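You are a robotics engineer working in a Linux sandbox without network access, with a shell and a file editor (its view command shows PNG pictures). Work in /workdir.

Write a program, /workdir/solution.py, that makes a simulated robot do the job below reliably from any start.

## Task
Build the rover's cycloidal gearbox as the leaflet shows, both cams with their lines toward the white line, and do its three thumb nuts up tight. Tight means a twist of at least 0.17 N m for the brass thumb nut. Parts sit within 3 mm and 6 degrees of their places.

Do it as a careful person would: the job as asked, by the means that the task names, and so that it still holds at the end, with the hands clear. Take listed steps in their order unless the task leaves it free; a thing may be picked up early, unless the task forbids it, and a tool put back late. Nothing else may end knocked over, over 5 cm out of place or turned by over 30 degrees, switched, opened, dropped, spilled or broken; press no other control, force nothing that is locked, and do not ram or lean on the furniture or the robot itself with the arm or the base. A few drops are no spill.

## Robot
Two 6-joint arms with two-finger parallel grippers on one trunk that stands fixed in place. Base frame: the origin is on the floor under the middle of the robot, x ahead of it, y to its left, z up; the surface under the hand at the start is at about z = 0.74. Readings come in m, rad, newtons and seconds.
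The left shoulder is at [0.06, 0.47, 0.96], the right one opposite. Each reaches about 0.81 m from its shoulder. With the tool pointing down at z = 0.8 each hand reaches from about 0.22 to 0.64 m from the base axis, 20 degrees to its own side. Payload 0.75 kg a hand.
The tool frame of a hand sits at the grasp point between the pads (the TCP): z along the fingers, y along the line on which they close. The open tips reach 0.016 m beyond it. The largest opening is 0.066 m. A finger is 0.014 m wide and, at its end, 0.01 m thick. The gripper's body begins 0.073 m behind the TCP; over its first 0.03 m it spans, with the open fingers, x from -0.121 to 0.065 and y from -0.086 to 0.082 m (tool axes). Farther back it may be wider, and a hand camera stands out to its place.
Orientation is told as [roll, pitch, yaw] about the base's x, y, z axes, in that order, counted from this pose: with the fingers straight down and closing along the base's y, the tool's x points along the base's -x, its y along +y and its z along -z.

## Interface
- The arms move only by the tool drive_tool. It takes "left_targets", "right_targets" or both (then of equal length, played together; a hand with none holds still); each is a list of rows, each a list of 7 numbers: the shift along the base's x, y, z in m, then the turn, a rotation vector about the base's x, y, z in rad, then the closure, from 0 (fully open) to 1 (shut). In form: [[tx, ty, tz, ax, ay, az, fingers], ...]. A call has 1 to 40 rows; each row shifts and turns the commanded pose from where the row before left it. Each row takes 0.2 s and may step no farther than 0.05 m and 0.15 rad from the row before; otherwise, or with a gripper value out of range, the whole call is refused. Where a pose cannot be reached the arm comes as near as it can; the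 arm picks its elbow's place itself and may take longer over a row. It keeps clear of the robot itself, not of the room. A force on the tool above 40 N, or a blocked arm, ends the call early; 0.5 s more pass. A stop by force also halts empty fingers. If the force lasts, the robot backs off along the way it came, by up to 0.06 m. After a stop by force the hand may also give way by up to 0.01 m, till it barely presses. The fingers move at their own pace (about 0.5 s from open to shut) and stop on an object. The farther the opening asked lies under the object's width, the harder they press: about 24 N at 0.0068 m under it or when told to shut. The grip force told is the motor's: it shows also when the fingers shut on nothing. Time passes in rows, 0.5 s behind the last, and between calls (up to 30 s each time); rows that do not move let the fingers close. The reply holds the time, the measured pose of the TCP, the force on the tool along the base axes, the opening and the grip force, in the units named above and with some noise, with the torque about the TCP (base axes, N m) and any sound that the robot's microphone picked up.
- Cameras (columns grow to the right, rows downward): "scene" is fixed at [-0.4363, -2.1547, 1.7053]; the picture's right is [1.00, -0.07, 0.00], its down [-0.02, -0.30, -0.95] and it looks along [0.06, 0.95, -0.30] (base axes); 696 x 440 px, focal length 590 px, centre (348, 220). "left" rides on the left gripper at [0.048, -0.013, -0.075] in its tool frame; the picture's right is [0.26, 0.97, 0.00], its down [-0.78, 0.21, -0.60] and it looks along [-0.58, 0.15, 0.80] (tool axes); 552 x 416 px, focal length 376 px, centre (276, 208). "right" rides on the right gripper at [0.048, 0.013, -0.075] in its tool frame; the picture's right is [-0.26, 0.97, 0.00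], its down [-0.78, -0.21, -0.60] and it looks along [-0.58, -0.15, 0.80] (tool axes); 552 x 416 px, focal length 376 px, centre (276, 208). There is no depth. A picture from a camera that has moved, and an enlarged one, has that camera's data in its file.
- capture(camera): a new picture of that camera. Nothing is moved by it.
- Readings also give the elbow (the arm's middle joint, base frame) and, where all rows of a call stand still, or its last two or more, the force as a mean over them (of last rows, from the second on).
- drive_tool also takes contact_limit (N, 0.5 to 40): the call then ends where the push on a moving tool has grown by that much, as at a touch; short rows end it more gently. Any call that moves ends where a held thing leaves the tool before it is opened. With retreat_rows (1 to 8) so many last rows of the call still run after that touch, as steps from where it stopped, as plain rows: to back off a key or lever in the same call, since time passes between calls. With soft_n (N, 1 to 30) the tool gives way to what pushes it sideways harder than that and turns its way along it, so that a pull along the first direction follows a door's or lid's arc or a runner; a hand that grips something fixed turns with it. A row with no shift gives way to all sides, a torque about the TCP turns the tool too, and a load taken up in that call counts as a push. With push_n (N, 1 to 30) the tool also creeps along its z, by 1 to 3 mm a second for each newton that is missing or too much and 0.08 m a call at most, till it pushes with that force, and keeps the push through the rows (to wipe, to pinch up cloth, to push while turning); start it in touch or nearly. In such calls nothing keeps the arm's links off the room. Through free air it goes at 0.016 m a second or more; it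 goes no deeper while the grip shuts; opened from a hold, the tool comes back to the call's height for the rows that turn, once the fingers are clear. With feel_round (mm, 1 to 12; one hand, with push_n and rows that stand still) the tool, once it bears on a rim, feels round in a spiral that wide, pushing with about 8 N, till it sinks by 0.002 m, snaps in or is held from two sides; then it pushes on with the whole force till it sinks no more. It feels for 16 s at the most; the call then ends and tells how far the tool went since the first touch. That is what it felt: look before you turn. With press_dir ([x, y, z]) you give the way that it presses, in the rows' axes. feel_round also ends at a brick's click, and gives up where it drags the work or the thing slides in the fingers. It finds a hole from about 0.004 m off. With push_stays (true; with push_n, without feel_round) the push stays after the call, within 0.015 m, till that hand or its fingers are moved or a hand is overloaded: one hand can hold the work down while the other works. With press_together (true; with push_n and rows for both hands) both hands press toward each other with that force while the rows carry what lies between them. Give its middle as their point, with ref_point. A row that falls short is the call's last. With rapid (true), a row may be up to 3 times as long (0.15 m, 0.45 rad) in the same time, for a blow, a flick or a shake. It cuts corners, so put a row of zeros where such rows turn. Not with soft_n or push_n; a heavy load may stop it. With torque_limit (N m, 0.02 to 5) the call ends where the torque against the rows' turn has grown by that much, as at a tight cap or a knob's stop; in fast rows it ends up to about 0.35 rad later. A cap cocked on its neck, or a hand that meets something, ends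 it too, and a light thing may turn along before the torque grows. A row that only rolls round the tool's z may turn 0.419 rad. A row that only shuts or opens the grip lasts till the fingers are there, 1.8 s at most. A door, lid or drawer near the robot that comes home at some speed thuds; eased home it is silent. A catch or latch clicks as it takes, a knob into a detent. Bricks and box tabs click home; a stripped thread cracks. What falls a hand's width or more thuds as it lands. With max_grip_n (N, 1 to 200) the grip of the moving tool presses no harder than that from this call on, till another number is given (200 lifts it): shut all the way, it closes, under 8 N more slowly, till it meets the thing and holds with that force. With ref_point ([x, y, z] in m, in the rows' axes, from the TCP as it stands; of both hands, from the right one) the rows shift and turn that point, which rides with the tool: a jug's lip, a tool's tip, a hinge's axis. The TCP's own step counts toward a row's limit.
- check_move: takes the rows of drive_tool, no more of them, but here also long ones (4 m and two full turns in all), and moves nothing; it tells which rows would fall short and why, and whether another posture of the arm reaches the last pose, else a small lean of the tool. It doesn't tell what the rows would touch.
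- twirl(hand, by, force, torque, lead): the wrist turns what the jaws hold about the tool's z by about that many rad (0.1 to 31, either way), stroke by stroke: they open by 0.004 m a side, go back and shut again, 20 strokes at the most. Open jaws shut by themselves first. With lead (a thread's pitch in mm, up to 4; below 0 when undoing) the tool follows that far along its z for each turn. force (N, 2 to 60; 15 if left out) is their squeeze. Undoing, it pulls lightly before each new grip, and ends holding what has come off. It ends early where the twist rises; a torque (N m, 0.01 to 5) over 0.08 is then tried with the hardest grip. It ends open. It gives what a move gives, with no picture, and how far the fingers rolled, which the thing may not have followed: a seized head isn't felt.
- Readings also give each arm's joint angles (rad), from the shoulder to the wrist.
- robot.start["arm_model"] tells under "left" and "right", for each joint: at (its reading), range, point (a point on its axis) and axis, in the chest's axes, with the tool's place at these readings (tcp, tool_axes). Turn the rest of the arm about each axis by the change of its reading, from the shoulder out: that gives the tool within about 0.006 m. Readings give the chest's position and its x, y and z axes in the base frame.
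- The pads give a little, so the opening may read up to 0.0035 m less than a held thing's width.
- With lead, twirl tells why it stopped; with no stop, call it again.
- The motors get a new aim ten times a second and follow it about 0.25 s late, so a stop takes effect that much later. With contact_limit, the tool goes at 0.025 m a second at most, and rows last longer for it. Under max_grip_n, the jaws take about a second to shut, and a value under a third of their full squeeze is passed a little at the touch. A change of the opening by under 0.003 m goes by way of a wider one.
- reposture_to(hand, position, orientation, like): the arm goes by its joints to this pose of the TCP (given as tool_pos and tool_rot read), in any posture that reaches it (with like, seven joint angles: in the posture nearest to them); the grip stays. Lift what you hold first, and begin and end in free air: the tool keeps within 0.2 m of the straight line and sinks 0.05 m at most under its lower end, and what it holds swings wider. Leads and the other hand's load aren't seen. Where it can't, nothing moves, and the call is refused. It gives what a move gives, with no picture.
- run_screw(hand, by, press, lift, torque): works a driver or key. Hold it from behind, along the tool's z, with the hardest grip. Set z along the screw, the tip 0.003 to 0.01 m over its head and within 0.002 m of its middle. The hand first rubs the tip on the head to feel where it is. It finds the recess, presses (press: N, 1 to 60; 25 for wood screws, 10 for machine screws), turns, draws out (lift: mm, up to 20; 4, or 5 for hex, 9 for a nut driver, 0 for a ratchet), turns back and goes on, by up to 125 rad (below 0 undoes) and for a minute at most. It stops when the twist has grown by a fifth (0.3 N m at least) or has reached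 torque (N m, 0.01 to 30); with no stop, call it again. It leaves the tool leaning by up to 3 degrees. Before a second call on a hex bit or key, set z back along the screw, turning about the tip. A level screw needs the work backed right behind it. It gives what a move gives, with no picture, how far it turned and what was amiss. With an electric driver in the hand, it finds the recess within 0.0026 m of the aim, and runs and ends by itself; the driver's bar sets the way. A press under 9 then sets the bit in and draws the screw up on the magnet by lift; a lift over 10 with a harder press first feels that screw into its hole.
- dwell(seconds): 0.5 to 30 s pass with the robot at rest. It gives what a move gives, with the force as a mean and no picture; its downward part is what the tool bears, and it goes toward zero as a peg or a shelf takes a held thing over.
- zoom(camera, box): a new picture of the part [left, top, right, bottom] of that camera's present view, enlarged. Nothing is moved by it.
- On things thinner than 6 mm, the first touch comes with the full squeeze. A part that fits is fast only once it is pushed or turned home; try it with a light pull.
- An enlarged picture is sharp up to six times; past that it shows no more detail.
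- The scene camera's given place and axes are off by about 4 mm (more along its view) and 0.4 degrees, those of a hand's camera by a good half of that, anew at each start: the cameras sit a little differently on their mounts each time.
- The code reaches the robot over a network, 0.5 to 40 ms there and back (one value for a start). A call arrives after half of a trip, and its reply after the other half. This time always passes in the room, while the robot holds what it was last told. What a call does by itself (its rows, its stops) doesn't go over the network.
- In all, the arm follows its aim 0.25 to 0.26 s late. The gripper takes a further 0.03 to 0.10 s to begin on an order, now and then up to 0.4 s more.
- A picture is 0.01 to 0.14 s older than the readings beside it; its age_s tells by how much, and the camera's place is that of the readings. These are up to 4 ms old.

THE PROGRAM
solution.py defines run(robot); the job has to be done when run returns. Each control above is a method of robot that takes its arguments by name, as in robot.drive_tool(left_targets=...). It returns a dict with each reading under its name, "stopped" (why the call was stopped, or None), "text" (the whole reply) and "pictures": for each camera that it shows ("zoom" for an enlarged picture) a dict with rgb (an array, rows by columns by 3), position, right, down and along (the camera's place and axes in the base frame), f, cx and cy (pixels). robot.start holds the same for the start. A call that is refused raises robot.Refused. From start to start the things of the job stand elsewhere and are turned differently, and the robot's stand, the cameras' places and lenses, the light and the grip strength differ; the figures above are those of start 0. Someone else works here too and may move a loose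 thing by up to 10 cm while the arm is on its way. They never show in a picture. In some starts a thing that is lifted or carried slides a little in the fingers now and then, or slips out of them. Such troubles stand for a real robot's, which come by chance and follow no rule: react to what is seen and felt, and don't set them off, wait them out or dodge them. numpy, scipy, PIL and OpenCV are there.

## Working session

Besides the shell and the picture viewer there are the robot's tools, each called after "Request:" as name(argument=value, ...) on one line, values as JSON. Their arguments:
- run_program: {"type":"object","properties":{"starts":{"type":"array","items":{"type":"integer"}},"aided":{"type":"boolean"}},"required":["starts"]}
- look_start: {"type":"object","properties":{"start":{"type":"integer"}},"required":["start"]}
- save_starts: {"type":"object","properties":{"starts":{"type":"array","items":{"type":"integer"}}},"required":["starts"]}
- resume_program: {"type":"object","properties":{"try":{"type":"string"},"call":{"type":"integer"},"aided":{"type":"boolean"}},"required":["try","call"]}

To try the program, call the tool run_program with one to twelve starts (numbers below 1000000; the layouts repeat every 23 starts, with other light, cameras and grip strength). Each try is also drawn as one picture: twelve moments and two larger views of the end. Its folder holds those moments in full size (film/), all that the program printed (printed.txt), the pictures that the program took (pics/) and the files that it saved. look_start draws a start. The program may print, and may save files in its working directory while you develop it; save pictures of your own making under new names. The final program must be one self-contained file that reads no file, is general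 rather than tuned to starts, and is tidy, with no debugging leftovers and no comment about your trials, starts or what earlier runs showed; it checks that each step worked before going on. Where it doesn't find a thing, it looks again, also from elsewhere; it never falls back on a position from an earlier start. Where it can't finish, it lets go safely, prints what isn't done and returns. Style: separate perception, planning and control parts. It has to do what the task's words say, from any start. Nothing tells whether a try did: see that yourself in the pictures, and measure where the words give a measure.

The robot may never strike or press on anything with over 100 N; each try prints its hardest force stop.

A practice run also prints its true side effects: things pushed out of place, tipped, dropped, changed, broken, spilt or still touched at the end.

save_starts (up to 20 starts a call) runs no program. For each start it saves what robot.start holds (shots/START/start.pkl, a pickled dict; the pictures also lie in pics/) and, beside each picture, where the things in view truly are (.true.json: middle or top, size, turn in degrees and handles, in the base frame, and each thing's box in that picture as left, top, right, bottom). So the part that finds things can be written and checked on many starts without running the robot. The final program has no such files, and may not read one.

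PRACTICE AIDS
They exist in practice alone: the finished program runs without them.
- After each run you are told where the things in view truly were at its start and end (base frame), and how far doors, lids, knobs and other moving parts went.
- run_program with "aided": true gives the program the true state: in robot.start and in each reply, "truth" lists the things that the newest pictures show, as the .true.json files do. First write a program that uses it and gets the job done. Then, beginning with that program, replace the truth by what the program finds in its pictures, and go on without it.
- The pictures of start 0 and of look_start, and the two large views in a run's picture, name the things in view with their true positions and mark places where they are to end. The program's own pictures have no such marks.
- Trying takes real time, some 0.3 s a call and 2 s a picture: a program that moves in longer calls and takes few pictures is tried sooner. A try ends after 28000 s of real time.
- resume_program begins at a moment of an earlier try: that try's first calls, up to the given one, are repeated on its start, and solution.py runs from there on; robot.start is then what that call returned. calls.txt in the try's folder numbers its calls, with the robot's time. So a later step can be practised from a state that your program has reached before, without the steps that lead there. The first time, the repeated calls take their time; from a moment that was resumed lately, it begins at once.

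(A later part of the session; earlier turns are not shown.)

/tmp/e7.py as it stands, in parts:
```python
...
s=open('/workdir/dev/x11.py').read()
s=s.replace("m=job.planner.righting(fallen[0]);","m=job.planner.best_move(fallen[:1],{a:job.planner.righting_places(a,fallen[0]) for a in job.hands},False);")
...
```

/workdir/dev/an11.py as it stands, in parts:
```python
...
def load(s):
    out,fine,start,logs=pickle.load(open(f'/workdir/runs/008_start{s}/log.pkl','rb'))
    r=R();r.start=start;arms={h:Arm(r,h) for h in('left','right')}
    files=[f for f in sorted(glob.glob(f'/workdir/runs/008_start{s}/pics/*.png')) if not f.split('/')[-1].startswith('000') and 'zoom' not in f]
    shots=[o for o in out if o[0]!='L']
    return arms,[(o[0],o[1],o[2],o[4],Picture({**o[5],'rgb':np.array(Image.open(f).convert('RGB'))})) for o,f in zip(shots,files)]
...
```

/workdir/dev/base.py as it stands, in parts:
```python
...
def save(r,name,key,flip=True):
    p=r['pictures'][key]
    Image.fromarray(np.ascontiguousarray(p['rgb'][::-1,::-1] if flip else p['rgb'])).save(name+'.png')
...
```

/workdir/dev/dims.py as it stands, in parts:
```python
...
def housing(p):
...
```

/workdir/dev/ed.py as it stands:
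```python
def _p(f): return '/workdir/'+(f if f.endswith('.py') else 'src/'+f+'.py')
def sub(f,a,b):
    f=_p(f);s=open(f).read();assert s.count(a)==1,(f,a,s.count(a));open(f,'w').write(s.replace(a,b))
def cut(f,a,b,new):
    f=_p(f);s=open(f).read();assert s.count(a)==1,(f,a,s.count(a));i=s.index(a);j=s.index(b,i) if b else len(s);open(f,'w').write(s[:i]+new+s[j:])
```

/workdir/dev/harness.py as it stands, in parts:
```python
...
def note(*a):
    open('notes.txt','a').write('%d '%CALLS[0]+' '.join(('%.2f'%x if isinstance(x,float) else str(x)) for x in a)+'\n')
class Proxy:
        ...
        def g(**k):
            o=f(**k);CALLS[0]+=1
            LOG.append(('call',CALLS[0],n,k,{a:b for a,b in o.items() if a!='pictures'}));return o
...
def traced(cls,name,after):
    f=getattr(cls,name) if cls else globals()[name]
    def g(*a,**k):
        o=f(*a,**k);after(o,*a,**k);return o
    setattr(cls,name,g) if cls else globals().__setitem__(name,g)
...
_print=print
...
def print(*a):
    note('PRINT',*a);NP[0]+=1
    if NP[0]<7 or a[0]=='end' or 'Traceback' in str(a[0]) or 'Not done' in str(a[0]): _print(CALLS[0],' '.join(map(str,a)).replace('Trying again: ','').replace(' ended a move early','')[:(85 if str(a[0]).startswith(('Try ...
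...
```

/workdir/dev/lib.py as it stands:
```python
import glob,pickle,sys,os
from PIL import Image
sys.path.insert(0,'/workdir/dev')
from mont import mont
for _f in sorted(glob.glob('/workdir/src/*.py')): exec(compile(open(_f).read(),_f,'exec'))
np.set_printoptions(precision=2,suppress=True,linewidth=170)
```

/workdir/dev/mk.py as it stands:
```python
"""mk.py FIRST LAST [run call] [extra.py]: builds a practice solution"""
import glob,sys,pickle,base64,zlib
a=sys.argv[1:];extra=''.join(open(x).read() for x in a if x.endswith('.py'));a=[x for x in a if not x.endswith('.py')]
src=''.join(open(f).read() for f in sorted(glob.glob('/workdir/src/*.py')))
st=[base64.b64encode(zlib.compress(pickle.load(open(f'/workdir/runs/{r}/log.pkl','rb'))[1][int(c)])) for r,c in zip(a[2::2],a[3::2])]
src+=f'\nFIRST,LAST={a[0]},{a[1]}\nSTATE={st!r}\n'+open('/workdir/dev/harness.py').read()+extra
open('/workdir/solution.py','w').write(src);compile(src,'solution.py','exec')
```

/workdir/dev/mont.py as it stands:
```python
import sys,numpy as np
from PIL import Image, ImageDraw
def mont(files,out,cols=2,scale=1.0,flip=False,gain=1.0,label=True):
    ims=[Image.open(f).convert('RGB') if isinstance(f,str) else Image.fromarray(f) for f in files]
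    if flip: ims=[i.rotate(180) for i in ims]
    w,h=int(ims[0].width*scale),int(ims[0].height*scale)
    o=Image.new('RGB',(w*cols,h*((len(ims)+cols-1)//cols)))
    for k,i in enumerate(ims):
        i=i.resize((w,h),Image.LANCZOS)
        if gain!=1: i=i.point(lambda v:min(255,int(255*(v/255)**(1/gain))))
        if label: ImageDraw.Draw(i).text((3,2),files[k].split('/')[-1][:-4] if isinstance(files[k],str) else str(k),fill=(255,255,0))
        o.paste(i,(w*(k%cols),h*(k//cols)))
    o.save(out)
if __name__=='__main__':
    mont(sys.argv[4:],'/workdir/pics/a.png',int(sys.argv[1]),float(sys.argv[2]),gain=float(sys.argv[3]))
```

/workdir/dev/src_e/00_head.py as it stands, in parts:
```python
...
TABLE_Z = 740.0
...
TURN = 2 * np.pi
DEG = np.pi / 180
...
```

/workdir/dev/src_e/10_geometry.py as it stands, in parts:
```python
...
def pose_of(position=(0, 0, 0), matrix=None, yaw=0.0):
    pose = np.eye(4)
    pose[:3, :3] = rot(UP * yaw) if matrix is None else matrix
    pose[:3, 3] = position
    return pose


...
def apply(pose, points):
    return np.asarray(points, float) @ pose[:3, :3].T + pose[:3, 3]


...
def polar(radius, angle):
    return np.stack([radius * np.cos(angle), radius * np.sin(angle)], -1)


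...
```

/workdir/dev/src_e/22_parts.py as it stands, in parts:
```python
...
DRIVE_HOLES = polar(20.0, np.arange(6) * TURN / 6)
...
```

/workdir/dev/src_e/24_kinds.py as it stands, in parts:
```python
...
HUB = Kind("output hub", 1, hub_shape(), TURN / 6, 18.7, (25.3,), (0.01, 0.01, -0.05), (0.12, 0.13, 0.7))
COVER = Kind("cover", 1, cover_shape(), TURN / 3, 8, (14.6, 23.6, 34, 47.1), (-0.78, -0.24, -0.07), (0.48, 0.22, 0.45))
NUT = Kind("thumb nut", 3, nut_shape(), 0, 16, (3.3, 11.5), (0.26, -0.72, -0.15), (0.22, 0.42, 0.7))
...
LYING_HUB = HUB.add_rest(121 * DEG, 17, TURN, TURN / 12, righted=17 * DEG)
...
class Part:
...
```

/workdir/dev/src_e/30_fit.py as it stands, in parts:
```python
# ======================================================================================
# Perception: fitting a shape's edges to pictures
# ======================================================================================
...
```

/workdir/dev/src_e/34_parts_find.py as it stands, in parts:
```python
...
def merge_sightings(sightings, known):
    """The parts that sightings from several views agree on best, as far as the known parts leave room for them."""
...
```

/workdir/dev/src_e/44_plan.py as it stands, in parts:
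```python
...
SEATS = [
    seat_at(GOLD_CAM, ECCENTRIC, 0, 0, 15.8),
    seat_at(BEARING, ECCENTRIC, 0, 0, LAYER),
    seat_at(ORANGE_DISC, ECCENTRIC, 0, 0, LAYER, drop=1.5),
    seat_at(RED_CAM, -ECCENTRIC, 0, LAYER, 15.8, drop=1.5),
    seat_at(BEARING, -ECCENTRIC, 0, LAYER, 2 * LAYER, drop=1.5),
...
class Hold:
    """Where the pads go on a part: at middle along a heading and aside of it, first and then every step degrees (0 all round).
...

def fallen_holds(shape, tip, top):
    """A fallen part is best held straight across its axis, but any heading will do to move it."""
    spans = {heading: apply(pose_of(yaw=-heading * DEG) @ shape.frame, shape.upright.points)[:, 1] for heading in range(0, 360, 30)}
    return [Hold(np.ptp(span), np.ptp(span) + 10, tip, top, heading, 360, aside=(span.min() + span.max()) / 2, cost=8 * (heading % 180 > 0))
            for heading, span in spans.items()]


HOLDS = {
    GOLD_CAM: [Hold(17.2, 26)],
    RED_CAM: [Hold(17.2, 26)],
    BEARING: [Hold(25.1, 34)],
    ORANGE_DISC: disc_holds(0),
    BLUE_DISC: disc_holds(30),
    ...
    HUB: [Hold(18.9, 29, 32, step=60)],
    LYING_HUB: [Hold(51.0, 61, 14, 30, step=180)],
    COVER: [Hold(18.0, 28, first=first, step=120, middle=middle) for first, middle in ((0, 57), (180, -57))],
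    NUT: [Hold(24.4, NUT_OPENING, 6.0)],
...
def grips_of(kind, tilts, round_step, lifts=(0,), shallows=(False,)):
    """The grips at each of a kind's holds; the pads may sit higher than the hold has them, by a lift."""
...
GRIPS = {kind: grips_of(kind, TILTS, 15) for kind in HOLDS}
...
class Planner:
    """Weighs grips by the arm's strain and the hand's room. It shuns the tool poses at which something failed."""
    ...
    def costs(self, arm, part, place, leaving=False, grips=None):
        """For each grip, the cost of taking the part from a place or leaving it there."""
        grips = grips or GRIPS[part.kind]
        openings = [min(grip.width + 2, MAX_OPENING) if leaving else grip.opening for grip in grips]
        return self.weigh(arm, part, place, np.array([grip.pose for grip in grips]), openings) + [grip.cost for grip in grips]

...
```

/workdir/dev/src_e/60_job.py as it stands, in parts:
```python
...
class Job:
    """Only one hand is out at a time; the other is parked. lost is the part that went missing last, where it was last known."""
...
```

```bash
cd /workdir/dev; cat > t60.py <<'E'
from lib import *
import types
def job_of(r):
    st=pickle.load(open(f'/workdir/runs/{r}/log.pkl','rb'))[1];s=pickle.loads(st[max(st)])
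    robot=types.SimpleNamespace(start=s['start']);job=Job(robot);job.bench.housing=s['housing']
    for h,d in zip(job.hands,s['hands']): vars(h).update(d)
    job.bench.parts=[Part(x.kind,s['housing']@x.pose,seat=x) for x in SEATS[:13]]
    return job
P=apply(LYING_HUB.frame,[(*a,z) for a in DRIVE_HOLES for z in (0,15)]);print(P.round(1),LYING_HUB.shape.top)
old=list(HOLDS[LYING_HUB])[:1]
new=[Hold(25.0,33,37.5,49,step=180,middle=-2.5),Hold(25.0,33,37.5,49,first=180,step=360,middle=2.5)];new[0].step=360
rng=np.random.default_rng(0)
for r in('055_start198','055_start180'):
    job=job_of(r);H=job.bench.housing;print(H[:2,3])
    res=[]
    for k in range(150):
        rad,a,yaw=rng.uniform(75,150),rng.uniform(0,TURN),rng.uniform(0,TURN)
        part=Part(LYING_HUB,pose_of((*(H[:2,3]+polar(rad,a)),TABLE_Z),yaw=yaw));o=[]
        for holds in(old,new):
            HOLDS[LYING_HUB]=holds;grips=grips_of(LYING_HUB,np.arange(-39,61,6)*DEG,4,(0,3),(False,))
            o.append(min(job.planner.costs(arm,part,part.pose,grips=grips).min() for arm in job.hands))
        res.append((rad,a,*o))
    res=np.array(res);f=np.isfinite(res[:,2:])
    for lo,hi in((75,90),(90,110),(110,130),(130,150)):
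        m=(res[:,0]>=lo)&(res[:,0]<hi);print(lo,hi,m.sum(),'old',f[m,0].sum(),'both',f[m].any(1).sum())
E
time python t60.py; sort -n /tmp/ver057.txt
```

```text
[[-23.5 -10.   16.7]
 [-10.6 -10.    8.9]
 [-23.5  10.   16.7]
 [-10.6  10.    8.9]
 [-14.6  20.   31.5]
 [ -1.7  20.   23.8]
 [ -5.7  10.   46.4]
 [  7.2  10.   38.6]
 [ -5.7 -10.   46.4]
 [  7.2 -10.   38.6]
 [-14.6 -20.   31.5]
 [ -1.7 -20.   23.8]] 45.69603197383649
[ 500.59 -305.2 ]
75 90 32 old 5 both 7
90 110 25 old 12 both 21
110 130 47 old 34 both 43
130 150 46 old 42 both 45
[445.11 -50.49]
75 90 34 old 3 both 3
90 110 39 old 13 both 25
110 130 37 old 26 both 33
130 150 40 old 32 both 39
242 gold cam 237:-2.9 248:-2.8
242 red cam 476:5.5 487:1.7 499:-3.4
243 gold cam 200:-1.8 203:-0.7
243 red cam 441:2.5 445:1.9 448:0.8
244 gold cam 200:-1.0 215:-1.0 220:-1.1
244 red cam 861:-0.6 876:-6.2 905:-2.8
245 gold cam 189:0.5 190:0.5 193:0.3
245 red cam 481:3.9 536:3.2 609:3.0
246 gold cam 241:-0.0 249:4.1
246 red cam 445:4.6 453:4.4 489:3.6
247 gold cam 217:-1.9
247 red cam 458:2.5 464:1.3 467:1.6
248 gold cam 196:-2.5 202:0.5 213:0.5
248 red cam 340:1.8 345:2.3 407:2.3
249 gold cam 191:-1.2 194:-0.9 207:-1.6
249 red cam 415:1.8 420:1.8 456:3.7
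real	2m5.892s
user	1m0.635s
sys	0m0.649s
```

```bash
cd /workdir; python - <<'E'
import sys,pickle,base64,zlib; sys.path.insert(0,'dev')
from ed import *
sub('44_plan',"    LYING_HUB: [Hold(51.0, 61, 14, 30, step=180)],\n","    LYING_HUB: lying_hub_holds(),\n")
sub('44_plan',"def fallen_holds(shape, tip, top):",'''def lying_hub_holds():
    """A lying hub is held across its flange. Where there is no room for that, its two top pins will do to move it."""
    by_pins = [Hold(25.0, 33, 37.5, first=first, step=360, middle=middle, cost=12) for first, middle in ((0, -2.5), (180, 2.5))]
    return [Hold(51.0, 61, 14, 30, step=180), *by_pins]


def fallen_holds(shape, tip, top):''')
st=pickle.load(open('shots/244/start.pkl','rb'))
st={k:(v if k!='pictures' else {c:{a:b for a,b in p.items() if a!='rgb'} for c,p in v.items()}) for k,v in st.items()}
open('dev/x20.py','w').write('START0=%r\n'%base64.b64encode(zlib.compress(pickle.dumps(st)))+'''
_ji=Job.__init__
def _init(self,robot):
    robot.start=pickle.loads(zlib.decompress(base64.b64decode(START0)));_ji(self,robot)
Job.__init__=_init
def _ts(self,sightings):
    self.bench.parts=merge_sightings([p for p in sightings if p.kind in (COVER,NUT) and p.score>0.75],[Part(s.kind,self.bench.housing@s.pose,seat=s) for s in SEATS[:13]])
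    self.lost=Part(HUB,pose_of((570,-270,740)))
Job.take_stock=_ts
''')
E
python dev/mk.py 13 14 dev/x20.py; tail -2 runs/057_start244/calls.txt; sort -n /tmp/ver057.txt | tail -4; python - <<'E'
from PIL import Image
import numpy as np
ims=[np.array(Image.open(f'/workdir/pics/ver_{s}.png')) for s in range(242,252)]
Image.fromarray(np.vstack([np.hstack(ims[:5]),np.hstack(ims[5:])])).resize((1250,1000),Image.LANCZOS).save('/workdir/pics/ver_all.png')
E
```

```text
835 3018.2 s drive_tool
836 3024.2 s drive_tool
248 red cam 340:1.8 345:2.3 407:2.3
249 gold cam 191:-1.2 194:-0.9 207:-1.6
249 red cam 415:1.8 420:1.8 456:3.7
250 gold cam 232:-17.2 238:0.2 250:-0.6Traceback (most recent call last):
  File "<stdin>", line 3, in <module>
    fp = builtins.open(filename, "rb")
FileNotFoundError: [Errno 2] No such file or directory: '/workdir/pics/ver_250.png'
```

Request:
resume_program(try="057_start244", call=836, aided=false)

```text
start 244: the program ran to its end; ended at 3215 s after 94 calls; force stops 0; side effects: none; picture: runs/059_start244/film.png
truly, at the start (base frame, m): gold cam middle [0.354, 0.107, 0.744], turned -15.0 degrees; ball bearing middle [0.659, -0.164, 0.744], turned 97.0 degrees; orange lobed disc middle [0.425, -0.031, 0.744], turned -14.0 degrees; red cam middle [0.324, -0.35, 0.744], turned 139.0 degrees; ball bearing middle [0.632, -0.404, 0.744], turned 70.0 degrees; blue lobed disc middle [0.535, -0.491, 0.744], turned -45.0 degrees; white roller middle [0.577, -0.045, 0.751], turned -149.0 degrees; white roller middle [0.361, -0.094, 0.751], turned 161.0 degrees; white roller middle [0.385, -0.349, 0.751], turned -15.0 degrees; white roller middle [0.344, -0.03, 0.751], turned 39.0 degrees; white roller middle [0.51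, 0.087, 0.751], turned 147.0 degrees; white roller middle [0.392, -0.164, 0.751], turned 25.0 degrees; white roller middle [0.404, -0.304, 0.751], turned 56.0 degrees; output hub middle [0.633, 0.016, 0.763], turned -12.0 degrees; green gearbox cover middle [0.388, -0.509, 0.744], turned -77.0 degrees; brass thumb nut middle [0.628, -0.227, 0.748], turned -34.0 degrees
truly, at the end (base frame, m): ball bearing middle [0.496, -0.297, 0.808], turned 78.0 degrees; blue lobed disc middle [0.5, -0.292, 0.813], turned 35.0 degrees; white roller middle [0.53, -0.324, 0.807], turned -172.0 degrees; white roller middle [0.537, -0.292, 0.807], turned -21.0 degrees; white roller middle [0.517, -0.265, 0.816], turned 1.0 degrees; white roller middle [0.47, -0.324, 0.807], turned 119.0 degrees; white roller middle [0.5, -0.338, 0.807], turned 0.0 degrees; output hub middle [0.36, -0.036, 0.76], turned -134.0 degrees; green gearbox cover middle [0.388, -0.509, 0.744], turned -77.0 degrees; gearbox leaflet middle [0.801, -0.363, 0.873], turned -88.0 degrees
94 Not done the left camera does not find the housing
```

```bash
cd /workdir; grep -l "HUB" dev/x*.py; for f in $(grep -l "HUB" dev/x*.py | grep -v x20); do echo "## $f"; cat $f | cut -c1-220 | head -40; done | head -120;  sort -n /tmp/ver057.txt | tail -4; python - <<'E'
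from PIL import Image
import numpy as np
ims=[np.array(Image.open(f'/workdir/pics/ver_{s}.png')) for s in range(242,252)]
Image.fromarray(np.vstack([np.hstack(ims[:5]),np.hstack(ims[5:])])).resize((1250,1000),Image.LANCZOS).save('/workdir/pics/ver_all.png')
E
```

```text
dev/x16.py
dev/x20.py
## dev/x16.py
RNG=[]
def tip_hub(job):
    P=job.planner;part=job.bench.loose(HUB)[0];rng=RNG[0]
    move=P.any_grip(part);hand=job.reach(move);hand.take(move)
    spots=job.bench.free_spots(part);spots=spots[length(spots-hand.linkage.shoulder[:2])<520];spots=spots[np.argsort(P.crowding(part,spots))[:6]]
    for _ in range(400):
        s=spots[rng.integers(len(spots))];T=pose_of((*s,TABLE_Z+22),yaw=rng.uniform(0,TURN))@pose_of(matrix=rot(np.r_[polar(rng.uniform(58,75)*DEG,rng.uniform(0,TURN)),0]))@pose_of(yaw=rng.uniform(0,TURN))@inverse(hand.h
        if np.isfinite(hand.strain(T)) and np.isfinite(hand.strain(hand.raised(T))) and job.bench.room(T[None],50,part)[0]>1: break
    else: raise Trouble('no tip pose')
    hand.go(T);hand.set_opening(50);job.lose(part,hand.tool());hand.part=None;hand.withdraw();note('TIPPED')
def fill(job,seat):
    if not RNG: RNG.append(np.random.default_rng(int(job.bench.housing[0,3]*77)))
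    try: tip_hub(job)
    except Trouble as t: print('tip failed',t);job.recover();return
    seat=next(s for s in SEATS if s.kind is HUB);seq=[]
    for _ in range(8):
        try:
            lost,job.lost=job.lost,None
            if lost: job.look_for(HUB,lost.pose[:2,3])
            p=job.bench.loose(HUB)
            if p and p[0].kind is HUB and not lost:
                if not job.hand.locate(p[0],job.look_at(p[0].pose[:3,3],200),14): job.lose(p[0],p[0].pose);seq.append('?');continue
            seq.append(p[0].kind.name[:1] if p else '-')
            if not p or p[0].kind is HUB: break
            job.fetch(seat)
        except Trouble as t: seq.append(str(t)[:50]);job.planner.failures.append(job.hand.tool());job.recover()
    _print('seq',seq)
Job.fill=fill
250 gold cam 232:-17.2 238:0.2 250:-0.6
250 red cam 434:1.4 441:0.6 444:0.3
251 gold cam 281:-0.1 286:-0.2 306:-0.3
251 red cam 550:3.3 554:1.9 568:1.8
```

View /workdir/pics/ver_all.png

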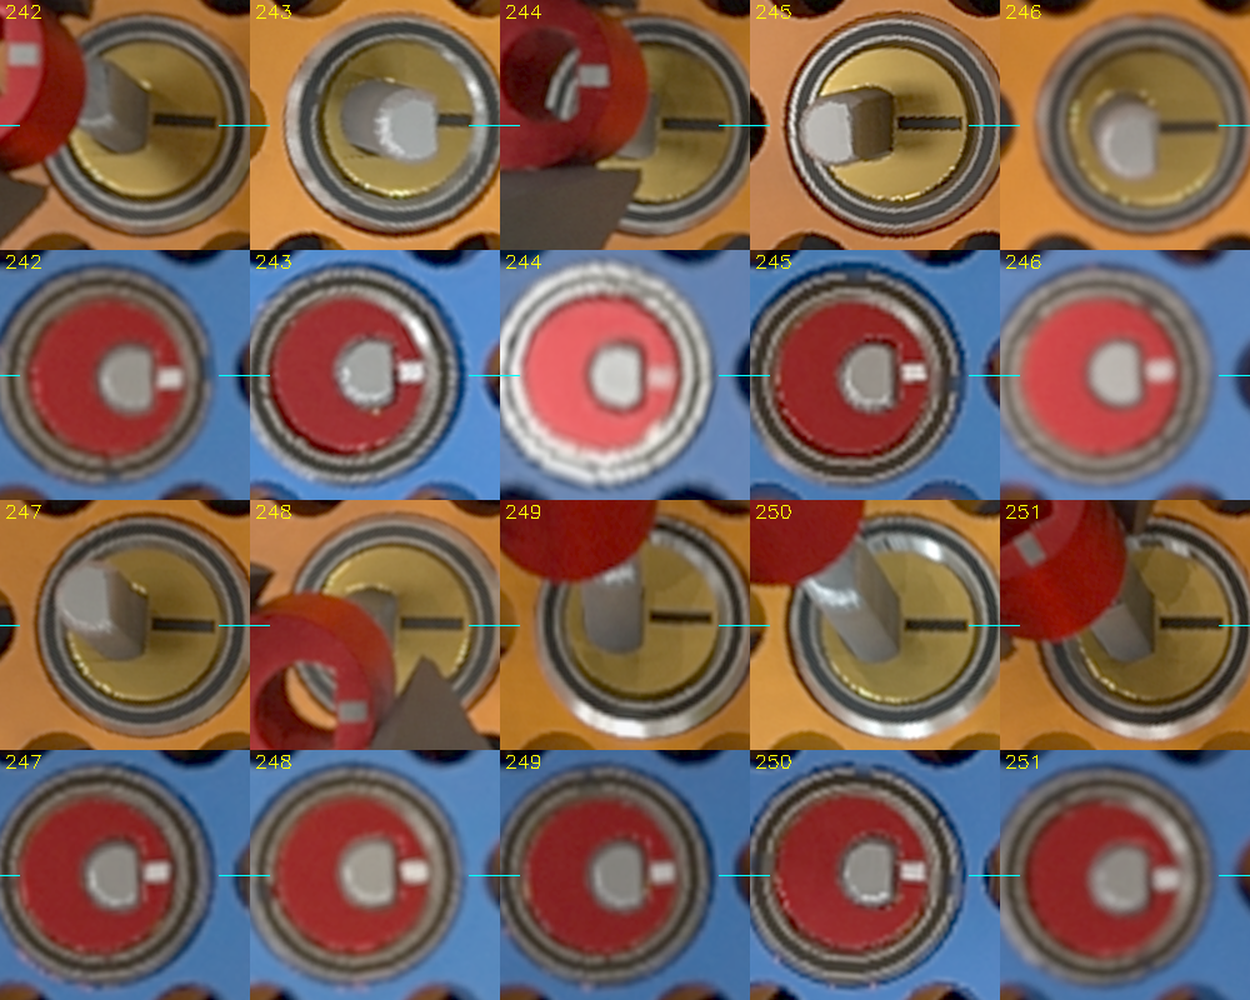

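```bash
cd /workdir; cat > dev/x21.py <<'E'

PINNED=[False]
_costs=Planner.costs
def costs(self,arm,part,place,leaving=False,grips=None):
    c=_costs(self,arm,part,place,leaving,grips)
    if part.kind is LYING_HUB and not PINNED[0] and place is part.pose:
        c=np.where([g.width>40 for g in (grips or GRIPS[part.kind])],np.inf,c)
    return c
Planner.costs=costs
def _sd(o,h,place):
    if h.grip.kind is LYING_HUB: note('SETDOWN w',h.grip.width);_print('set down w',h.grip.width);PINNED[0]=True
traced(Hand,'set_down',_sd)
E
python dev/mk.py 0 1 dev/x16.py dev/x21.py
```

```text
(no output)
```

Request:
run_program(starts=[276,277,280,284,286,290], aided=false)

```text
start 276: the program ran to its end; ended at 372 s after 158 calls; force stops 0; side effects: none; picture: runs/060_start276/film.png
truly, at the start (base frame, m): ball bearing middle [0.329, -0.073, 0.744], turned 72.0 degrees; orange lobed disc middle [0.399, 0.292, 0.744], turned 38.0 degrees; red cam middle [0.395, -0.195, 0.744], turned -34.0 degrees; ball bearing middle [0.513, -0.304, 0.744], turned -61.0 degrees; blue lobed disc middle [0.49, -0.219, 0.744], turned 167.0 degrees; white roller middle [0.478, 0.301, 0.751], turned 126.0 degrees; white roller middle [0.567, 0.367, 0.751], turned 75.0 degrees; white roller middle [0.519, 0.246, 0.751], turned -129.0 degrees; white roller middle [0.321, 0.126, 0.751], turned 136.0 degrees; white roller middle [0.548, 0.122, 0.751], turned -97.0 degrees; white roller middle [0.648, 0.239, 0.751], turned 3.0 degrees; white roller middle [0.373, 0.076, 0.751], turned -170.0 degrees; output hub middle [0.431, 0.158, 0.763], turned -77.0 degrees; green gearbox cover middle [0.402, -0.416, 0.744], turned 160.0 degrees; brass thumb nut middle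 [0.607, 0.016, 0.748], turned -168.0 degrees; brass thumb nut middle [0.362, 0.18, 0.748], turned 2.0 degrees
truly, at the end (base frame, m): orange lobed disc middle [0.399, 0.292, 0.744], turned 38.0 degrees; ball bearing middle [0.513, -0.304, 0.744], turned -61.0 degrees; blue lobed disc middle [0.49, -0.219, 0.744], turned 167.0 degrees; white roller middle [0.478, 0.301, 0.751], turned 126.0 degrees; white roller middle [0.519, 0.246, 0.751], turned -129.0 degrees; white roller middle [0.321, 0.126, 0.751], turned 136.0 degrees; white roller middle [0.548, 0.122, 0.751], turned -97.0 degrees; output hub middle [0.468, 0.191, 0.763], turned 73.0 degrees; green gearbox cover middle [0.402, -0.416, 0.744], turned 160.0 degrees; brass thumb nut middle [0.607, 0.016, 0.748], turned -168.0 degrees; brass thumb nut middle [0.362, 0.18, 0.748], turned 2.0 degrees; brass thumb nut middle [0.325, -0.122, 0.748], turned -126.0 degrees
106 18 parts [450.36 -45.79]
set down w 25.0
set down w 51.0
seq ['f', 'f', 'o']
158 end 371.6 cpu 88 MB 329

start 277: the program ran to its end; ended at 350 s after 151 calls; force stops 0; side effects: none; picture: runs/060_start277/film.png
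truly, at the start (base frame, m): gold cam middle [0.549, -0.134, 0.744], turned 163.0 degrees; orange lobed disc middle [0.32, 0.289, 0.744], turned -61.0 degrees; red cam middle [0.401, 0.188, 0.744], turned 38.0 degrees; ball bearing middle [0.368, -0.289, 0.744], turned 153.0 degrees; blue lobed disc middle [0.489, -0.212, 0.744], turned 93.0 degrees; white roller middle [0.451, 0.128, 0.751], turned -108.0 degrees; white roller middle [0.559, 0.127, 0.751], turned 87.0 degrees; white roller middle [0.644, 0.238, 0.751], turned -99.0 degrees; white roller middle [0.373, 0.015, 0.751], turned -149.0 degrees; white roller middle [0.525, 0.119, 0.751], turned 98.0 degrees; white roller middle [0.44, 0.212, 0.751], turned -47.0 degrees; output hub middle [0.515, 0.239, 0.763], turned -120.0 degrees; green gearbox cover middle [0.551, -0.373, 0.744], turned -162.0 degrees; brass thumb nut middle [0.367, -0.047, 0.748], turned -79.0 degrees; brass thumb nut middle [0.422, 0.283, 0.748], turned -63.0 degrees; brass thumb nut middle [0.613, 0.043, 0.748], turned -166.0 degrees
truly, at the end (base frame, m): orange lobed disc middle [0.32, 0.289, 0.744], turned -61.0 degrees; ball bearing middle [0.368, -0.289, 0.744], turned 153.0 degrees; white roller middle [0.644, 0.238, 0.751], turned -99.0 degrees; white roller middle [0.44, 0.212, 0.751], turned -47.0 degrees; output hub middle [0.575, 0.306, 0.763], turned -62.0 degrees; green gearbox cover middle [0.551, -0.373, 0.744], turned -162.0 degrees; brass thumb nut middle [0.613, 0.043, 0.748], turned -166.0 degrees
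99 18 parts [500.85  -4.85]
set down w 25.0
set down w 51.0
seq ['f', 'f', 'o']
151 end 350.1 cpu 79 MB 288

start 280: the program ran to its end; ended at 642 s after 191 calls; force stops 0; side effects: none; picture: runs/060_start280/film.png
truly, at the start (base frame, m): gold cam middle [0.514, -0.139, 0.744], turned 120.0 degrees; ball bearing middle [0.517, 0.305, 0.744], turned 77.0 degrees; orange lobed disc middle [0.608, 0.346, 0.744], turned -136.0 degrees; red cam middle [0.576, -0.065, 0.744], turned 103.0 degrees; ball bearing middle [0.326, -0.233, 0.744], turned -58.0 degrees; blue lobed disc middle [0.59, -0.155, 0.744], turned -34.0 degrees; white roller middle [0.386, 0.344, 0.751], turned 66.0 degrees; white roller middle [0.367, 0.144, 0.751], turned 104.0 degrees; white roller middle [0.405, 0.146, 0.751], turned -99.0 degrees; white roller middle [0.392, 0.187, 0.751], turned -65.0 degrees; white roller middle [0.65, 0.107, 0.751], turned -21.0 degrees; white roller middle [0.502, 0.175, 0.751], turned 115.0 degrees; white roller middle [0.312, 0.378, 0.751], turned -18.0 degrees; output hub middle [0.412, 0.452, 0.763], turned 39.0 degrees; green gearbox cover middle [0.488, -0.375, 0.744], turned -36.0 degrees; brass thumb nut middle [0.626, 0.246, 0.748], turned 41.0 degrees
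truly, at the end (base frame, m): orange lobed disc middle [0.608, 0.346, 0.744], turned -136.0 degrees; blue lobed disc middle [0.59, -0.155, 0.744], turned -34.0 degrees; white roller middle [0.367, 0.144, 0.751], turned 104.0 degrees; white roller middle [0.405, 0.146, 0.751], turned -99.0 degrees; white roller middle [0.392, 0.187, 0.751], turned -65.0 degrees; white roller middle [0.502, 0.175, 0.751], turned 115.0 degrees; output hub middle [0.451, 0.293, 0.76], turned 104.0 degrees; green gearbox cover middle [0.488, -0.375, 0.744], turned -36.0 degrees; brass thumb nut middle [0.306, 0.028, 0.748], turned 31.0 degrees
106 18 parts [444.87   0.59]
seq ['-']
191 end 642.4 cpu 310 MB 317

start 284: the program ran to its end; ended at 350 s after 154 calls; force stops 0; side effects: none; picture: runs/060_start284/film.png
truly, at the start (base frame, m): ball bearing middle [0.356, 0.251, 0.744], turned 107.0 degrees; ball bearing middle [0.358, -0.257, 0.744], turned 82.0 degrees; blue lobed disc middle [0.357, -0.364, 0.744], turned 171.0 degrees; white roller middle [0.42, 0.096, 0.751], turned 88.0 degrees; white roller middle [0.426, 0.359, 0.751], turned -13.0 degrees; white roller middle [0.411, 0.15, 0.751], turned -10.0 degrees; white roller middle [0.292, 0.266, 0.751], turned 25.0 degrees; white roller middle [0.563, 0.057, 0.751], turned 70.0 degrees; white roller middle [0.404, 0.211, 0.751], turned 165.0 degrees; white roller middle [0.4, 0.313, 0.751], turned -62.0 degrees; output hub middle [0.48, 0.255, 0.763], turned 92.0 degrees; green gearbox cover middle [0.518, -0.406, 0.744], turned -64.0 degrees; brass thumb nut middle [0.399, -0.19, 0.748], turned 15.0 degrees; brass thumb nut middle [0.573, -0.168, 0.748], turned 177.0 degrees; brass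 thumb nut middle [0.357, 0.075, 0.748], turned 20.0 degrees
truly, at the end (base frame, m): ball bearing middle [0.356, 0.251, 0.744], turned 107.0 degrees; ball bearing middle [0.358, -0.257, 0.744], turned 82.0 degrees; blue lobed disc middle [0.357, -0.364, 0.744], turned 171.0 degrees; white roller middle [0.563, 0.057, 0.751], turned 70.0 degrees; white roller middle [0.404, 0.211, 0.751], turned 165.0 degrees; output hub middle [0.499, 0.284, 0.763], turned 140.0 degrees; green gearbox cover middle [0.518, -0.406, 0.744], turned -64.0 degrees
101 18 parts [451.71 -51.65]
set down w 25.0
set down w 51.0
seq ['f', 'f', 'o']
154 end 349.9 cpu 82 MB 308

start 286: the program ran to its end; ended at 1017 s after 274 calls; force stops 0; side effects: none; picture: runs/060_start286/film.png
truly, at the start (base frame, m): gold cam middle [0.509, 0.299, 0.744], turned 17.0 degrees; ball bearing middle [0.657, 0.125, 0.744], turned -75.0 degrees; orange lobed disc middle [0.481, 0.191, 0.744], turned 85.0 degrees; red cam middle [0.561, -0.203, 0.744], turned 47.0 degrees; ball bearing middle [0.367, -0.128, 0.744], turned 96.0 degrees; blue lobed disc middle [0.466, -0.206, 0.744], turned 22.0 degrees; white roller middle [0.514, 0.391, 0.751], turned -92.0 degrees; white roller middle [0.469, 0.259, 0.751], turned 55.0 degrees; white roller middle [0.412, 0.082, 0.751], turned 39.0 degrees; white roller middle [0.564, 0.113, 0.751], turned 123.0 degrees; white roller middle [0.589, 0.252, 0.751], turned 141.0 degrees; white roller middle [0.355, 0.075, 0.751], turned 112.0 degrees; white roller middle [0.418, 0.25, 0.751], turned 106.0 degrees; output hub middle [0.664, -0.073, 0.763], turned 172.0 degrees; green gearbox cover middle [0.654, -0.352, 0.744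], turned -148.0 degrees; brass thumb nut middle [0.354, -0.279, 0.748], turned -102.0 degrees
truly, at the end (base frame, m): orange lobed disc middle [0.481, 0.191, 0.744], turned 85.0 degrees; red cam middle [0.561, -0.203, 0.744], turned 47.0 degrees; ball bearing middle [0.367, -0.128, 0.744], turned 96.0 degrees; blue lobed disc middle [0.466, -0.206, 0.744], turned 22.0 degrees; output hub middle [0.477, -0.357, 0.76], turned 2.0 degrees; green gearbox cover middle [0.654, -0.352, 0.744], turned -148.0 degrees; brass thumb nut middle [0.354, -0.279, 0.748], turned -102.0 degrees; brass thumb nut middle [0.335, -0.058, 0.748], turned 114.0 degrees; brass thumb nut middle [0.668, -0.141, 0.748], turned 21.0 degrees
119 18 parts [497.86   4.4 ]
seq ['f', 'the fallen121_ut hub is no longer where it was see', 'f', 'f', 'there is no room to take hold of the output hub', '-']
274 end 1016.6 cpu 494 MB 322

start 290: the program ran to its end; ended at 326 s after 153 calls; force stops 0; side effects: none; picture: runs/060_start290/film.png
truly, at the start (base frame, m): ball bearing middle [0.659, -0.164, 0.744], turned 97.0 degrees; orange lobed disc middle [0.425, -0.031, 0.744], turned -14.0 degrees; ball bearing middle [0.632, -0.404, 0.744], turned 70.0 degrees; blue lobed disc middle [0.535, -0.491, 0.744], turned -45.0 degrees; white roller middle [0.361, -0.094, 0.751], turned 161.0 degrees; white roller middle [0.385, -0.349, 0.751], turned -15.0 degrees; white roller middle [0.392, -0.164, 0.751], turned 25.0 degrees; white roller middle [0.404, -0.304, 0.751], turned 56.0 degrees; output hub middle [0.633, 0.016, 0.763], turned -12.0 degrees; green gearbox cover middle [0.388, -0.509, 0.744], turned -77.0 degrees; brass thumb nut middle [0.454,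 -0.153, 0.748], turned -82.0 degrees; brass thumb nut middle [0.628, -0.227, 0.748], turned -34.0 degrees; brass thumb nut middle [0.501, -0.107, 0.748], turned -50.0 degrees
truly, at the end (base frame, m): gold cam middle [0.354, 0.107, 0.744], turned -15.0 degrees; ball bearing middle [0.659, -0.164, 0.744], turned 97.0 degrees; orange lobed disc middle [0.425, -0.031, 0.744], turned -14.0 degrees; red cam middle [0.324, -0.35, 0.744], turned 139.0 degrees; ball bearing middle [0.632, -0.404, 0.744], turned 70.0 degrees; blue lobed disc middle [0.535, -0.491, 0.744], turned -45.0 degrees; white roller middle [0.361, -0.094, 0.751], turned 161.0 degrees; white roller middle [0.385, -0.349, 0.751], turned -15.0 degrees; white roller middle [0.51, 0.087, 0.751], turned 147.0 degrees; white roller middle [0.392, -0.164, 0.751], turned 25.0 degrees; white roller middle [0.404, -0.304, 0.751], turned 56.0 degrees; output hub middle [0.52, -0.611, 0.763], turned 59.0 degrees; green gearbox cover middle [0.388, -0.509, 0.744], turned -77.0 degrees; brass thumb nut middle [0.454, -0.153, 0.748], turned -82.0 degrees; brass thumb nut middle [0.628, -0.227, 0.748], turned -34.0 degrees; brass thumb nut middle [0.501, -0.107, 0.748], turned -50.0 degrees
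102 18 parts [ 500.69 -304.83]
set down w 25.0
set down w 51.0
seq ['f', 'f', 'o']
153 end 325.5 cpu 85 MB 287
```

```bash
cd /workdir; sed -n '/TIPPED/,$p' runs/060_start280/notes.txt | cut -c1-130 | head -40; echo; sed -n '/TIPPED/,$p' runs/060_start286/notes.txt | grep -v "inch\|opening" | cut -c1-130 | head -60; ls runs/060_start280/pics/*.png | tail -40 | head -3; sed -n '/^def fit_on_table/,/^def fit_held/p' src/34_parts_find.py; grep -n "def busy_spots" -A16 src/32_find.py; grep -n "def has_tint" -A16 src/34_parts_find.py
```

```text
117 TIPPED
120 LOOKAT [442. 280. 740.]
120  locate output hu 0.60 395 [-0.03  0.03 -0.01] 0.1 
120  locate fallen121 0.65 280 [-0.13  0.1   0.02] 4.7 
120  locate output hu 0.40 370 [-0.19  0.13  0.01] 8.7 
120  locate fallen121 0.35 247 [-0.05 -0.56 -0.01] 1.6 
120  locate output hu 0.53 398 [-0.13 -0.48 -0.  ] 45.3 
120  locate fallen121 0.43 330 [-0.59 -0.46 -0.01] -3.0 
122 LOOKAT [445. 287. 740.]
122  locate fallen121 0.56 354 [ 2.24 -0.8   0.01] 1.2 
125 LOOKAT [442. 280. 740.]
125  locate output hu 0.54 389 [ 0.53 -0.32  0.01] -4.1 
125  locate fallen121 0.71 417 [-1.09  0.28  0.02] -0.8 
125  locate output hu 0.42 297 [ 0.61  0.36 -0.  ] 2.2 
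125  locate fallen121 0.40 294 [-0.49 -0.93 -0.01] -4.0 
125  locate output hu 0.38 266 [-1.79 -3.68  0.01] 45.7 
125  locate fallen121 0.57 161 [-0.24 -0.19  0.01] -0.5 
127 LOOKAT [444. 287. 740.]
127  locate fallen121 0.57 293 [ 2.27 -0.86  0.  ] -10.5 
129 LOOKAT [426. 277. 740.]
129  locate output hu 0.28 263 [ 0.26  0.26 -0.01] 18.5 
129  locate fallen121 0.35 183 [ 0.2  -0.02  0.  ] 0.4 
129  locate output hu 0.53 377 [-0.8   2.38  0.  ] 1.1 
129  locate fallen121 0.56 256 [-0.36  0.73 -0.03] 16.7 
129  locate output hu 0.50 325 [ 1.01 -0.57  0.01] 35.5 
129  locate fallen121 0.52 238 [ 0.16 -0.85  0.01] 11.8 
131 LOOKAT [445. 285. 740.]
131  locate fallen121 0.56 352 [ 1.27  1.23 -0.01] 3.3 
133 LOOKAT [561. 277. 740.]
133  locate output hu 0.51 375 [-0.02 -0.12 -0.01] 7.8 
133  locate fallen121 0.69 331 [ 0.02  0.12 -0.01] 0.6 
133  locate output hu 0.48 264 [-1.11  1.63 -0.  ] 52.5 
133  locate fallen121 0.67 163 [-1.35  1.48  0.  ] 10.1 
133  locate output hu 0.30 259 [-1.02 -0.38  0.01] 39.5 
133  locate fallen121 0.33 244 [ 0.76 -0.39 -0.01] 6.4 
136 LOOKAT [450. 286. 740.]
136  locate fallen121 0.55 294 [-5.33  0.93 -0.01] -3.2 
138 LOOKAT [426. 417. 740.]
138  locate output hu 0.57 304 [ 0.63 -0.05  0.01] 3.0 
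138  locate fallen121 0.89 345 [-2.08  1.26 -0.21] -2.2 LEAN 5

133 TIPPED
136 LOOKAT [ 475. -362.  740.]
136  locate output hu 0.55 362 [-0.14 -0.09 -0.  ] 0.9 
136  locate fallen121 0.63 325 [ 0.13 -0.06 -0.  ] -0.5 
136  locate output hu 0.49 194 [-0.95  1.68 -0.  ] 3.3 
136  locate fallen121 0.49 180 [-0.24  1.82  0.  ] -3.0 
136  locate output hu 0.34 377 [-2.06  1.16 -0.01] -0.2 
136  locate fallen121 0.38 246 [-0.19  1.36 -0.  ] 6.6 
138 LOOKAT [ 478. -346.  740.]
138  locate fallen121 0.72 331 [-4.51 -4.21  3.19] 1.8 LEAN 10
138 LOOKFOR output hub [ 474.92 -361.74] fallen121_ut hub [ 473.76 -350.41] False
138 MOVE fallen121_ut hub right tilt 0 cost 17.78 w 25.00 stage [ 474. -350.] t=313
140  locate fallen121 0.42 463 [ 1.93  3.25 -3.25] -22.1 
142 LOOKAT [ 474. -350.  743.]
142  locate fallen121 0.51 356 [ 5.31  5.47 -3.17] -3.7 
146 LOOKAT [ 474. -350.  740.]
146  locate output hu 0.37 388 [-0.83 -0.63 -0.02] 6.2 
146  locate fallen121 0.32 280 [ 0.39 -0.53 -0.02] -12.9 
146  locate output hu 0.59 388 [-2.32  1.5   0.02] 9.1 
146  locate fallen121 0.59 300 [-0.3  -0.05 -0.01] 12.2 
146  locate output hu 0.38 292 [ 1.03 -0.44  0.  ] -6.8 
146  locate fallen121 0.40 353 [0.09 0.09 0.  ] -0.2 
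148 LOOKAT [ 480. -345.  740.]
148  locate fallen121 0.56 349 [-4.18 -2.96  0.01] -5.6 
150 LOOKAT [ 474. -350.  740.]
150  locate output hu 0.50 378 [-3.29 -4.19  0.  ] 24.0 
150  locate fallen121 0.62 432 [-0.37  0.62  0.03] 2.7 
150  locate output hu 0.49 238 [-0.63  1.24  0.  ] 1.4 
150  locate fallen121 0.63 125 [1.36 9.7  0.  ] -5.4 
150  locate output hu 0.27 273 [ 0.42  0.84 -0.01] 59.1 
150  locate fallen121 0.37 168 [ 0.85 -0.47 -0.  ] -3.1 
152 LOOKAT [554. -93. 740.]
152  locate fallen121 0.41 355 [-12.4    1.53   0.01] -160.4 
154 LOOKAT [ 500. -281.  740.]
154  locate output hu 0.58 349 [-4.97 -1.5   0.01] 3.0 
154  locate fallen121 0.65 246 [-0.11 -0.16 -0.01] -0.2 
154  locate output hu 0.36 251 [-0.83  0.93 -0.  ] 12.6 
154  locate fallen121 0.50 143 [ 3.61  0.01 -0.  ] 15.1 
154  locate output hu 0.29 152 [-1.21  0.29 -0.  ] 30.0 
154  locate fallen121 0.32 133 [-2.03 -2.51 -0.  ] 4.3 
157 LOOKAT [ 478. -347.  740.]
157  locate fallen121 0.52 351 [2.55 3.16 0.01] -7.9 
159 LOOKAT [ 500. -421.  740.]
159  locate output hu 0.46 398 [0.29 0.01 0.01] -0.6 
159  locate fallen121 0.49 312 [0.1  0.53 0.  ] -4.9 
159  locate output hu 0.44 190 [ 0.24 -3.91 -0.01] 5.1 
159  locate fallen121 0.57 104 [-0.41 -0.08  0.  ] -0.8 
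159  locate output hu 0.38 284 [0.84 1.84 0.01] 1.6 
159  locate fallen121 0.44 366 [-2.21 -0.68 -0.  ] 5.0 
161 LOOKAT [ 360. -281.  740.]
161  locate output hu 0.41 187 [-2.22  0.5  -0.  ] 11.8 
161  locate fallen121 0.63 89 [-1.71  1.78  0.  ] 7.5 
161  locate output hu 0.46 155 [-0.33  1.44 -0.  ] 65.5 
161  locate fallen121 0.54 76 [ 6.73 -0.34 -0.  ] -28.8 
161  locate output hu 0.52 267 [-0.08 -0.18 -0.01] 15.3 
161  locate fallen121 0.70 167 [ 0.43 -0.71  0.01] -6.9 
163 LOOKAT [ 477. -346.  740.]
163  locate fallen121 0.56 310 [2.39 1.12 0.01] -0.4 
165 LOOKAT [ 360. -421.  740.]
165  locate output hu 0.47 302 [ 0.25 -0.02 -0.01] -3.0 
runs/060_start280/pics/117_left.png
runs/060_start280/pics/119_left.png
runs/060_start280/pics/121_left.png
def fit_on_table(kind, pose, view, others, reach, any_yaw=True, prior=ON_TABLE):
    """The fit of a part that stands on the table within reach of a pose."""
    turns = all_yaws(kind) if any_yaw else about_z([0.0])
    if kind is kind.upright:
        start = search_shape(kind.shape, pose, view, reach, turns, others)[0]
    else:
        starts = [search_shape(kind.shape, pose, view, reach, some, others) for some in np.array_split(turns[::2], 1 + len(turns) // 6)]
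        start = max(starts, key=lambda each: each[1] * tinted_share(kind, each[0], view) ** 2)[0]
    return fit_shape(kind.shape, start, [view], prior, others, widths=(2, 1.5, 1.2, 1))


def turned_about(pose, point, turn):
    return pose_of(point, rot(turn)) @ shifted(pose, -point)


def yaw_trials(kind):
    """Small turns about a part's axis that are worth a separate try."""
    return np.array([0, -1, 1, -2, 2]) * {0: 0, TURN: 6 * DEG}.get(kind.period, 2.5 * DEG) if kind.period else [0.0]


def propped(kind, pose, angles):
    """The pose leaning every way by each of these angles, with the part's rim down where it was."""
    tilts = [np.r_[polar(angle * DEG, way), 0] for angle in angles for way in np.arange(6) * TURN / 6]
    return [nudged(pose, np.r_[UP * 0.8 * kind.shape.radius * np.sin(length(tilt)), tilt]) for tilt in tilts]


def fit_near_table(kind, pose, view, others, reach):
    """The fit of a part on the table from close by. It may lean on something, and beyond a reach of some mm be turned any way."""
    first = fit_on_table(kind, standing(pose), view, others, reach, reach > 5, NEAR_TABLE)
    starts = [first.pose @ pose_of(yaw=yaw) for yaw in yaw_trials(kind)] if first.score < 0.9 else []
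    best = max([first] + [fit_shape(kind.shape, start, [view], NEAR_TABLE, others) for start in starts], key=merit)
    if best.score < 0.75 and best.count > 150:
        starts = [search_shape(kind.shape, start, view, 6, others=others) for start in [pose, *propped(kind, best.pose, (7, 15))]]
        starts = [start for start, _ in sorted(starts, key=lambda each: -each[1])[:4]]
        leaning = max((fit_shape(kind.shape, start, [view], LEANING, others, (4, 3, 2, 1.3, 1)) for start in starts), key=merit)
        best = leaning if leaning.score > 0.7 and merit(leaning) > merit(best) + 0.15 else best
    return best


def fit_any_rest(kind, pose, view, others, reach):
    """The way of resting that suits a part's looks best, and its fit. The one that the part was known in is favoured."""
    if is_perched(pose):
        return kind, fit_shape(kind.shape, search_shape(kind.shape, pose, view, min(reach, 5), others=others)[0], [view], PERCHED, others)
    fits = {kind: fit_near_table(kind, pose, view, others, reach)}
    for rest in sorted(kind.rests, key=lambda rest: rest.period):
        if rest is not kind and reach > 5 and fits[kind].count > 100 and max(map(merit, fits.values())) < (0.74 if rest.period else 0.86):
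            fits[rest] = fit_shape(rest.shape, fit_on_table(rest, standing(pose), view, others, reach).pose, [view], NEAR_TABLE, others)
    best = max(fits, key=lambda rest: merit(fits[rest]) + 0.08 * (rest is kind))
    return best, fits[best]


def in_sight(kind, pose, view, others):
    return len(Trace(kind.shape, pose, *view, others).points) > 60


def fit_held(kind, held, view):
41:    def busy_spots(self, size):
42-        """The places round which edges lie thickest on the scale of a size, the thickest first."""
43-        density = cv2.GaussianBlur(length(self.edges), (0, 0), 0.5 * size / self.cell)
44-        return [xy for _, xy in self.peaks(density, 1.5 * np.median(density[self.seen > 0]), 2 * size)]
45-
46-    def patches(self, kind):
47-        """The middles of the patches that have about a kind's hue and size."""
48-        hues = tint_of(self.colours, np.median(self.colours[self.seen > 0], 0))[..., :2]
49-        labels, count = ndimage.label((abs(hues - kind.tint[:2]) < kind.tint_spread[:2]).all(2) & (self.seen > 0))
50-        sizes = np.bincount(labels.ravel(), minlength=count + 1) * (self.cell / kind.shape.radius) ** 2
51-        numbers = [number for number in range(1, count + 1) if 0.3 < sizes[number] < 6]
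52-        return [self.corner + self.cell * np.argwhere(labels == number).mean(0)[::-1] for number in numbers]
53-
54-
55-def tint_of(colours, ground):
56-    """The log red over green, blue over green and green of colours, all over those of the ground."""
57-    red, green, blue = np.moveaxis(np.log((colours + 12) / (ground + 12)), -1, 0)
38:def has_tint(kind, pose, view, any_shade=False):
39-    matches = abs(np.median(tints(kind, pose, view), 0) - kind.tint) < kind.tint_spread
40-    return matches[:2].all() and (any_shade or matches[2])
41-
42-
43-def tinted_share(kind, pose, view):
44-    """The share of the part's face whose colour lies toward its kind's rather than the table's, if those differ."""
45-    way = np.array(kind.tint) / np.array(kind.tint_spread) ** 2
46-    return np.mean(tints(kind, pose, view) @ way > 0.3 * way @ kind.tint) if way @ kind.tint > 1 else 1.0
47-
48-
49-def merit(fit):
50-    return fit.score * fit.count / (fit.count + 15)
51-
52-
53-def all_yaws(kind):
54-    count = int(kind.period * kind.shape.radius / (2.5 if kind.period < TURN else 1.2))
```

```bash
cd /workdir; python - <<'E'
from PIL import Image,ImageDraw
import numpy as np,glob
ims=[]
for r,ks in(('060_start280',(1,3,5,7)),('060_start286',None)):
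    fs=sorted(glob.glob(f'runs/{r}/pics/*.png'),key=lambda f:int(f.split('/')[-1].split('_')[0]))
    print([f.split('/')[-1][:-4] for f in fs[44:64]])
    sel=[f for f in fs if int(f.split('/')[-1].split('_')[0])>=(123 if '280' in r else 139)][:6]
    for f in sel:
        im=Image.open(f).convert('RGB');im=Image.fromarray((255*(np.array(im)/255)**0.7).astype(np.uint8));ImageDraw.Draw(im).text((5,5),r[-3:]+' '+f.split('/')[-1],fill=(255,255,0));ims.append(np.array(im)[:300,50:500])
Image.fromarray(np.vstack([np.hstack(ims[i:i+4]) for i in range(0,12,4)])).save('pics/a.png')
E
```

```text
['121_left', '124_left', '126_left', '129_left', '132_left', '134_left', '137_left', '145_left', '148_left', '151_left', '154_left', '156_left', '159_left', '161_left', '165_left', '167_left', '170_left', '172_left', '174_left', '177_left']
['123_left', '125_left', '129_left', '133_right', '137_left', '140_left', '142_left', '147_right', '149_right', '151_right', '159_right', '166_right', '169_right', '171_right', '174_right', '178_right', '181_right', '183_right', '185_right', '188_right']
```

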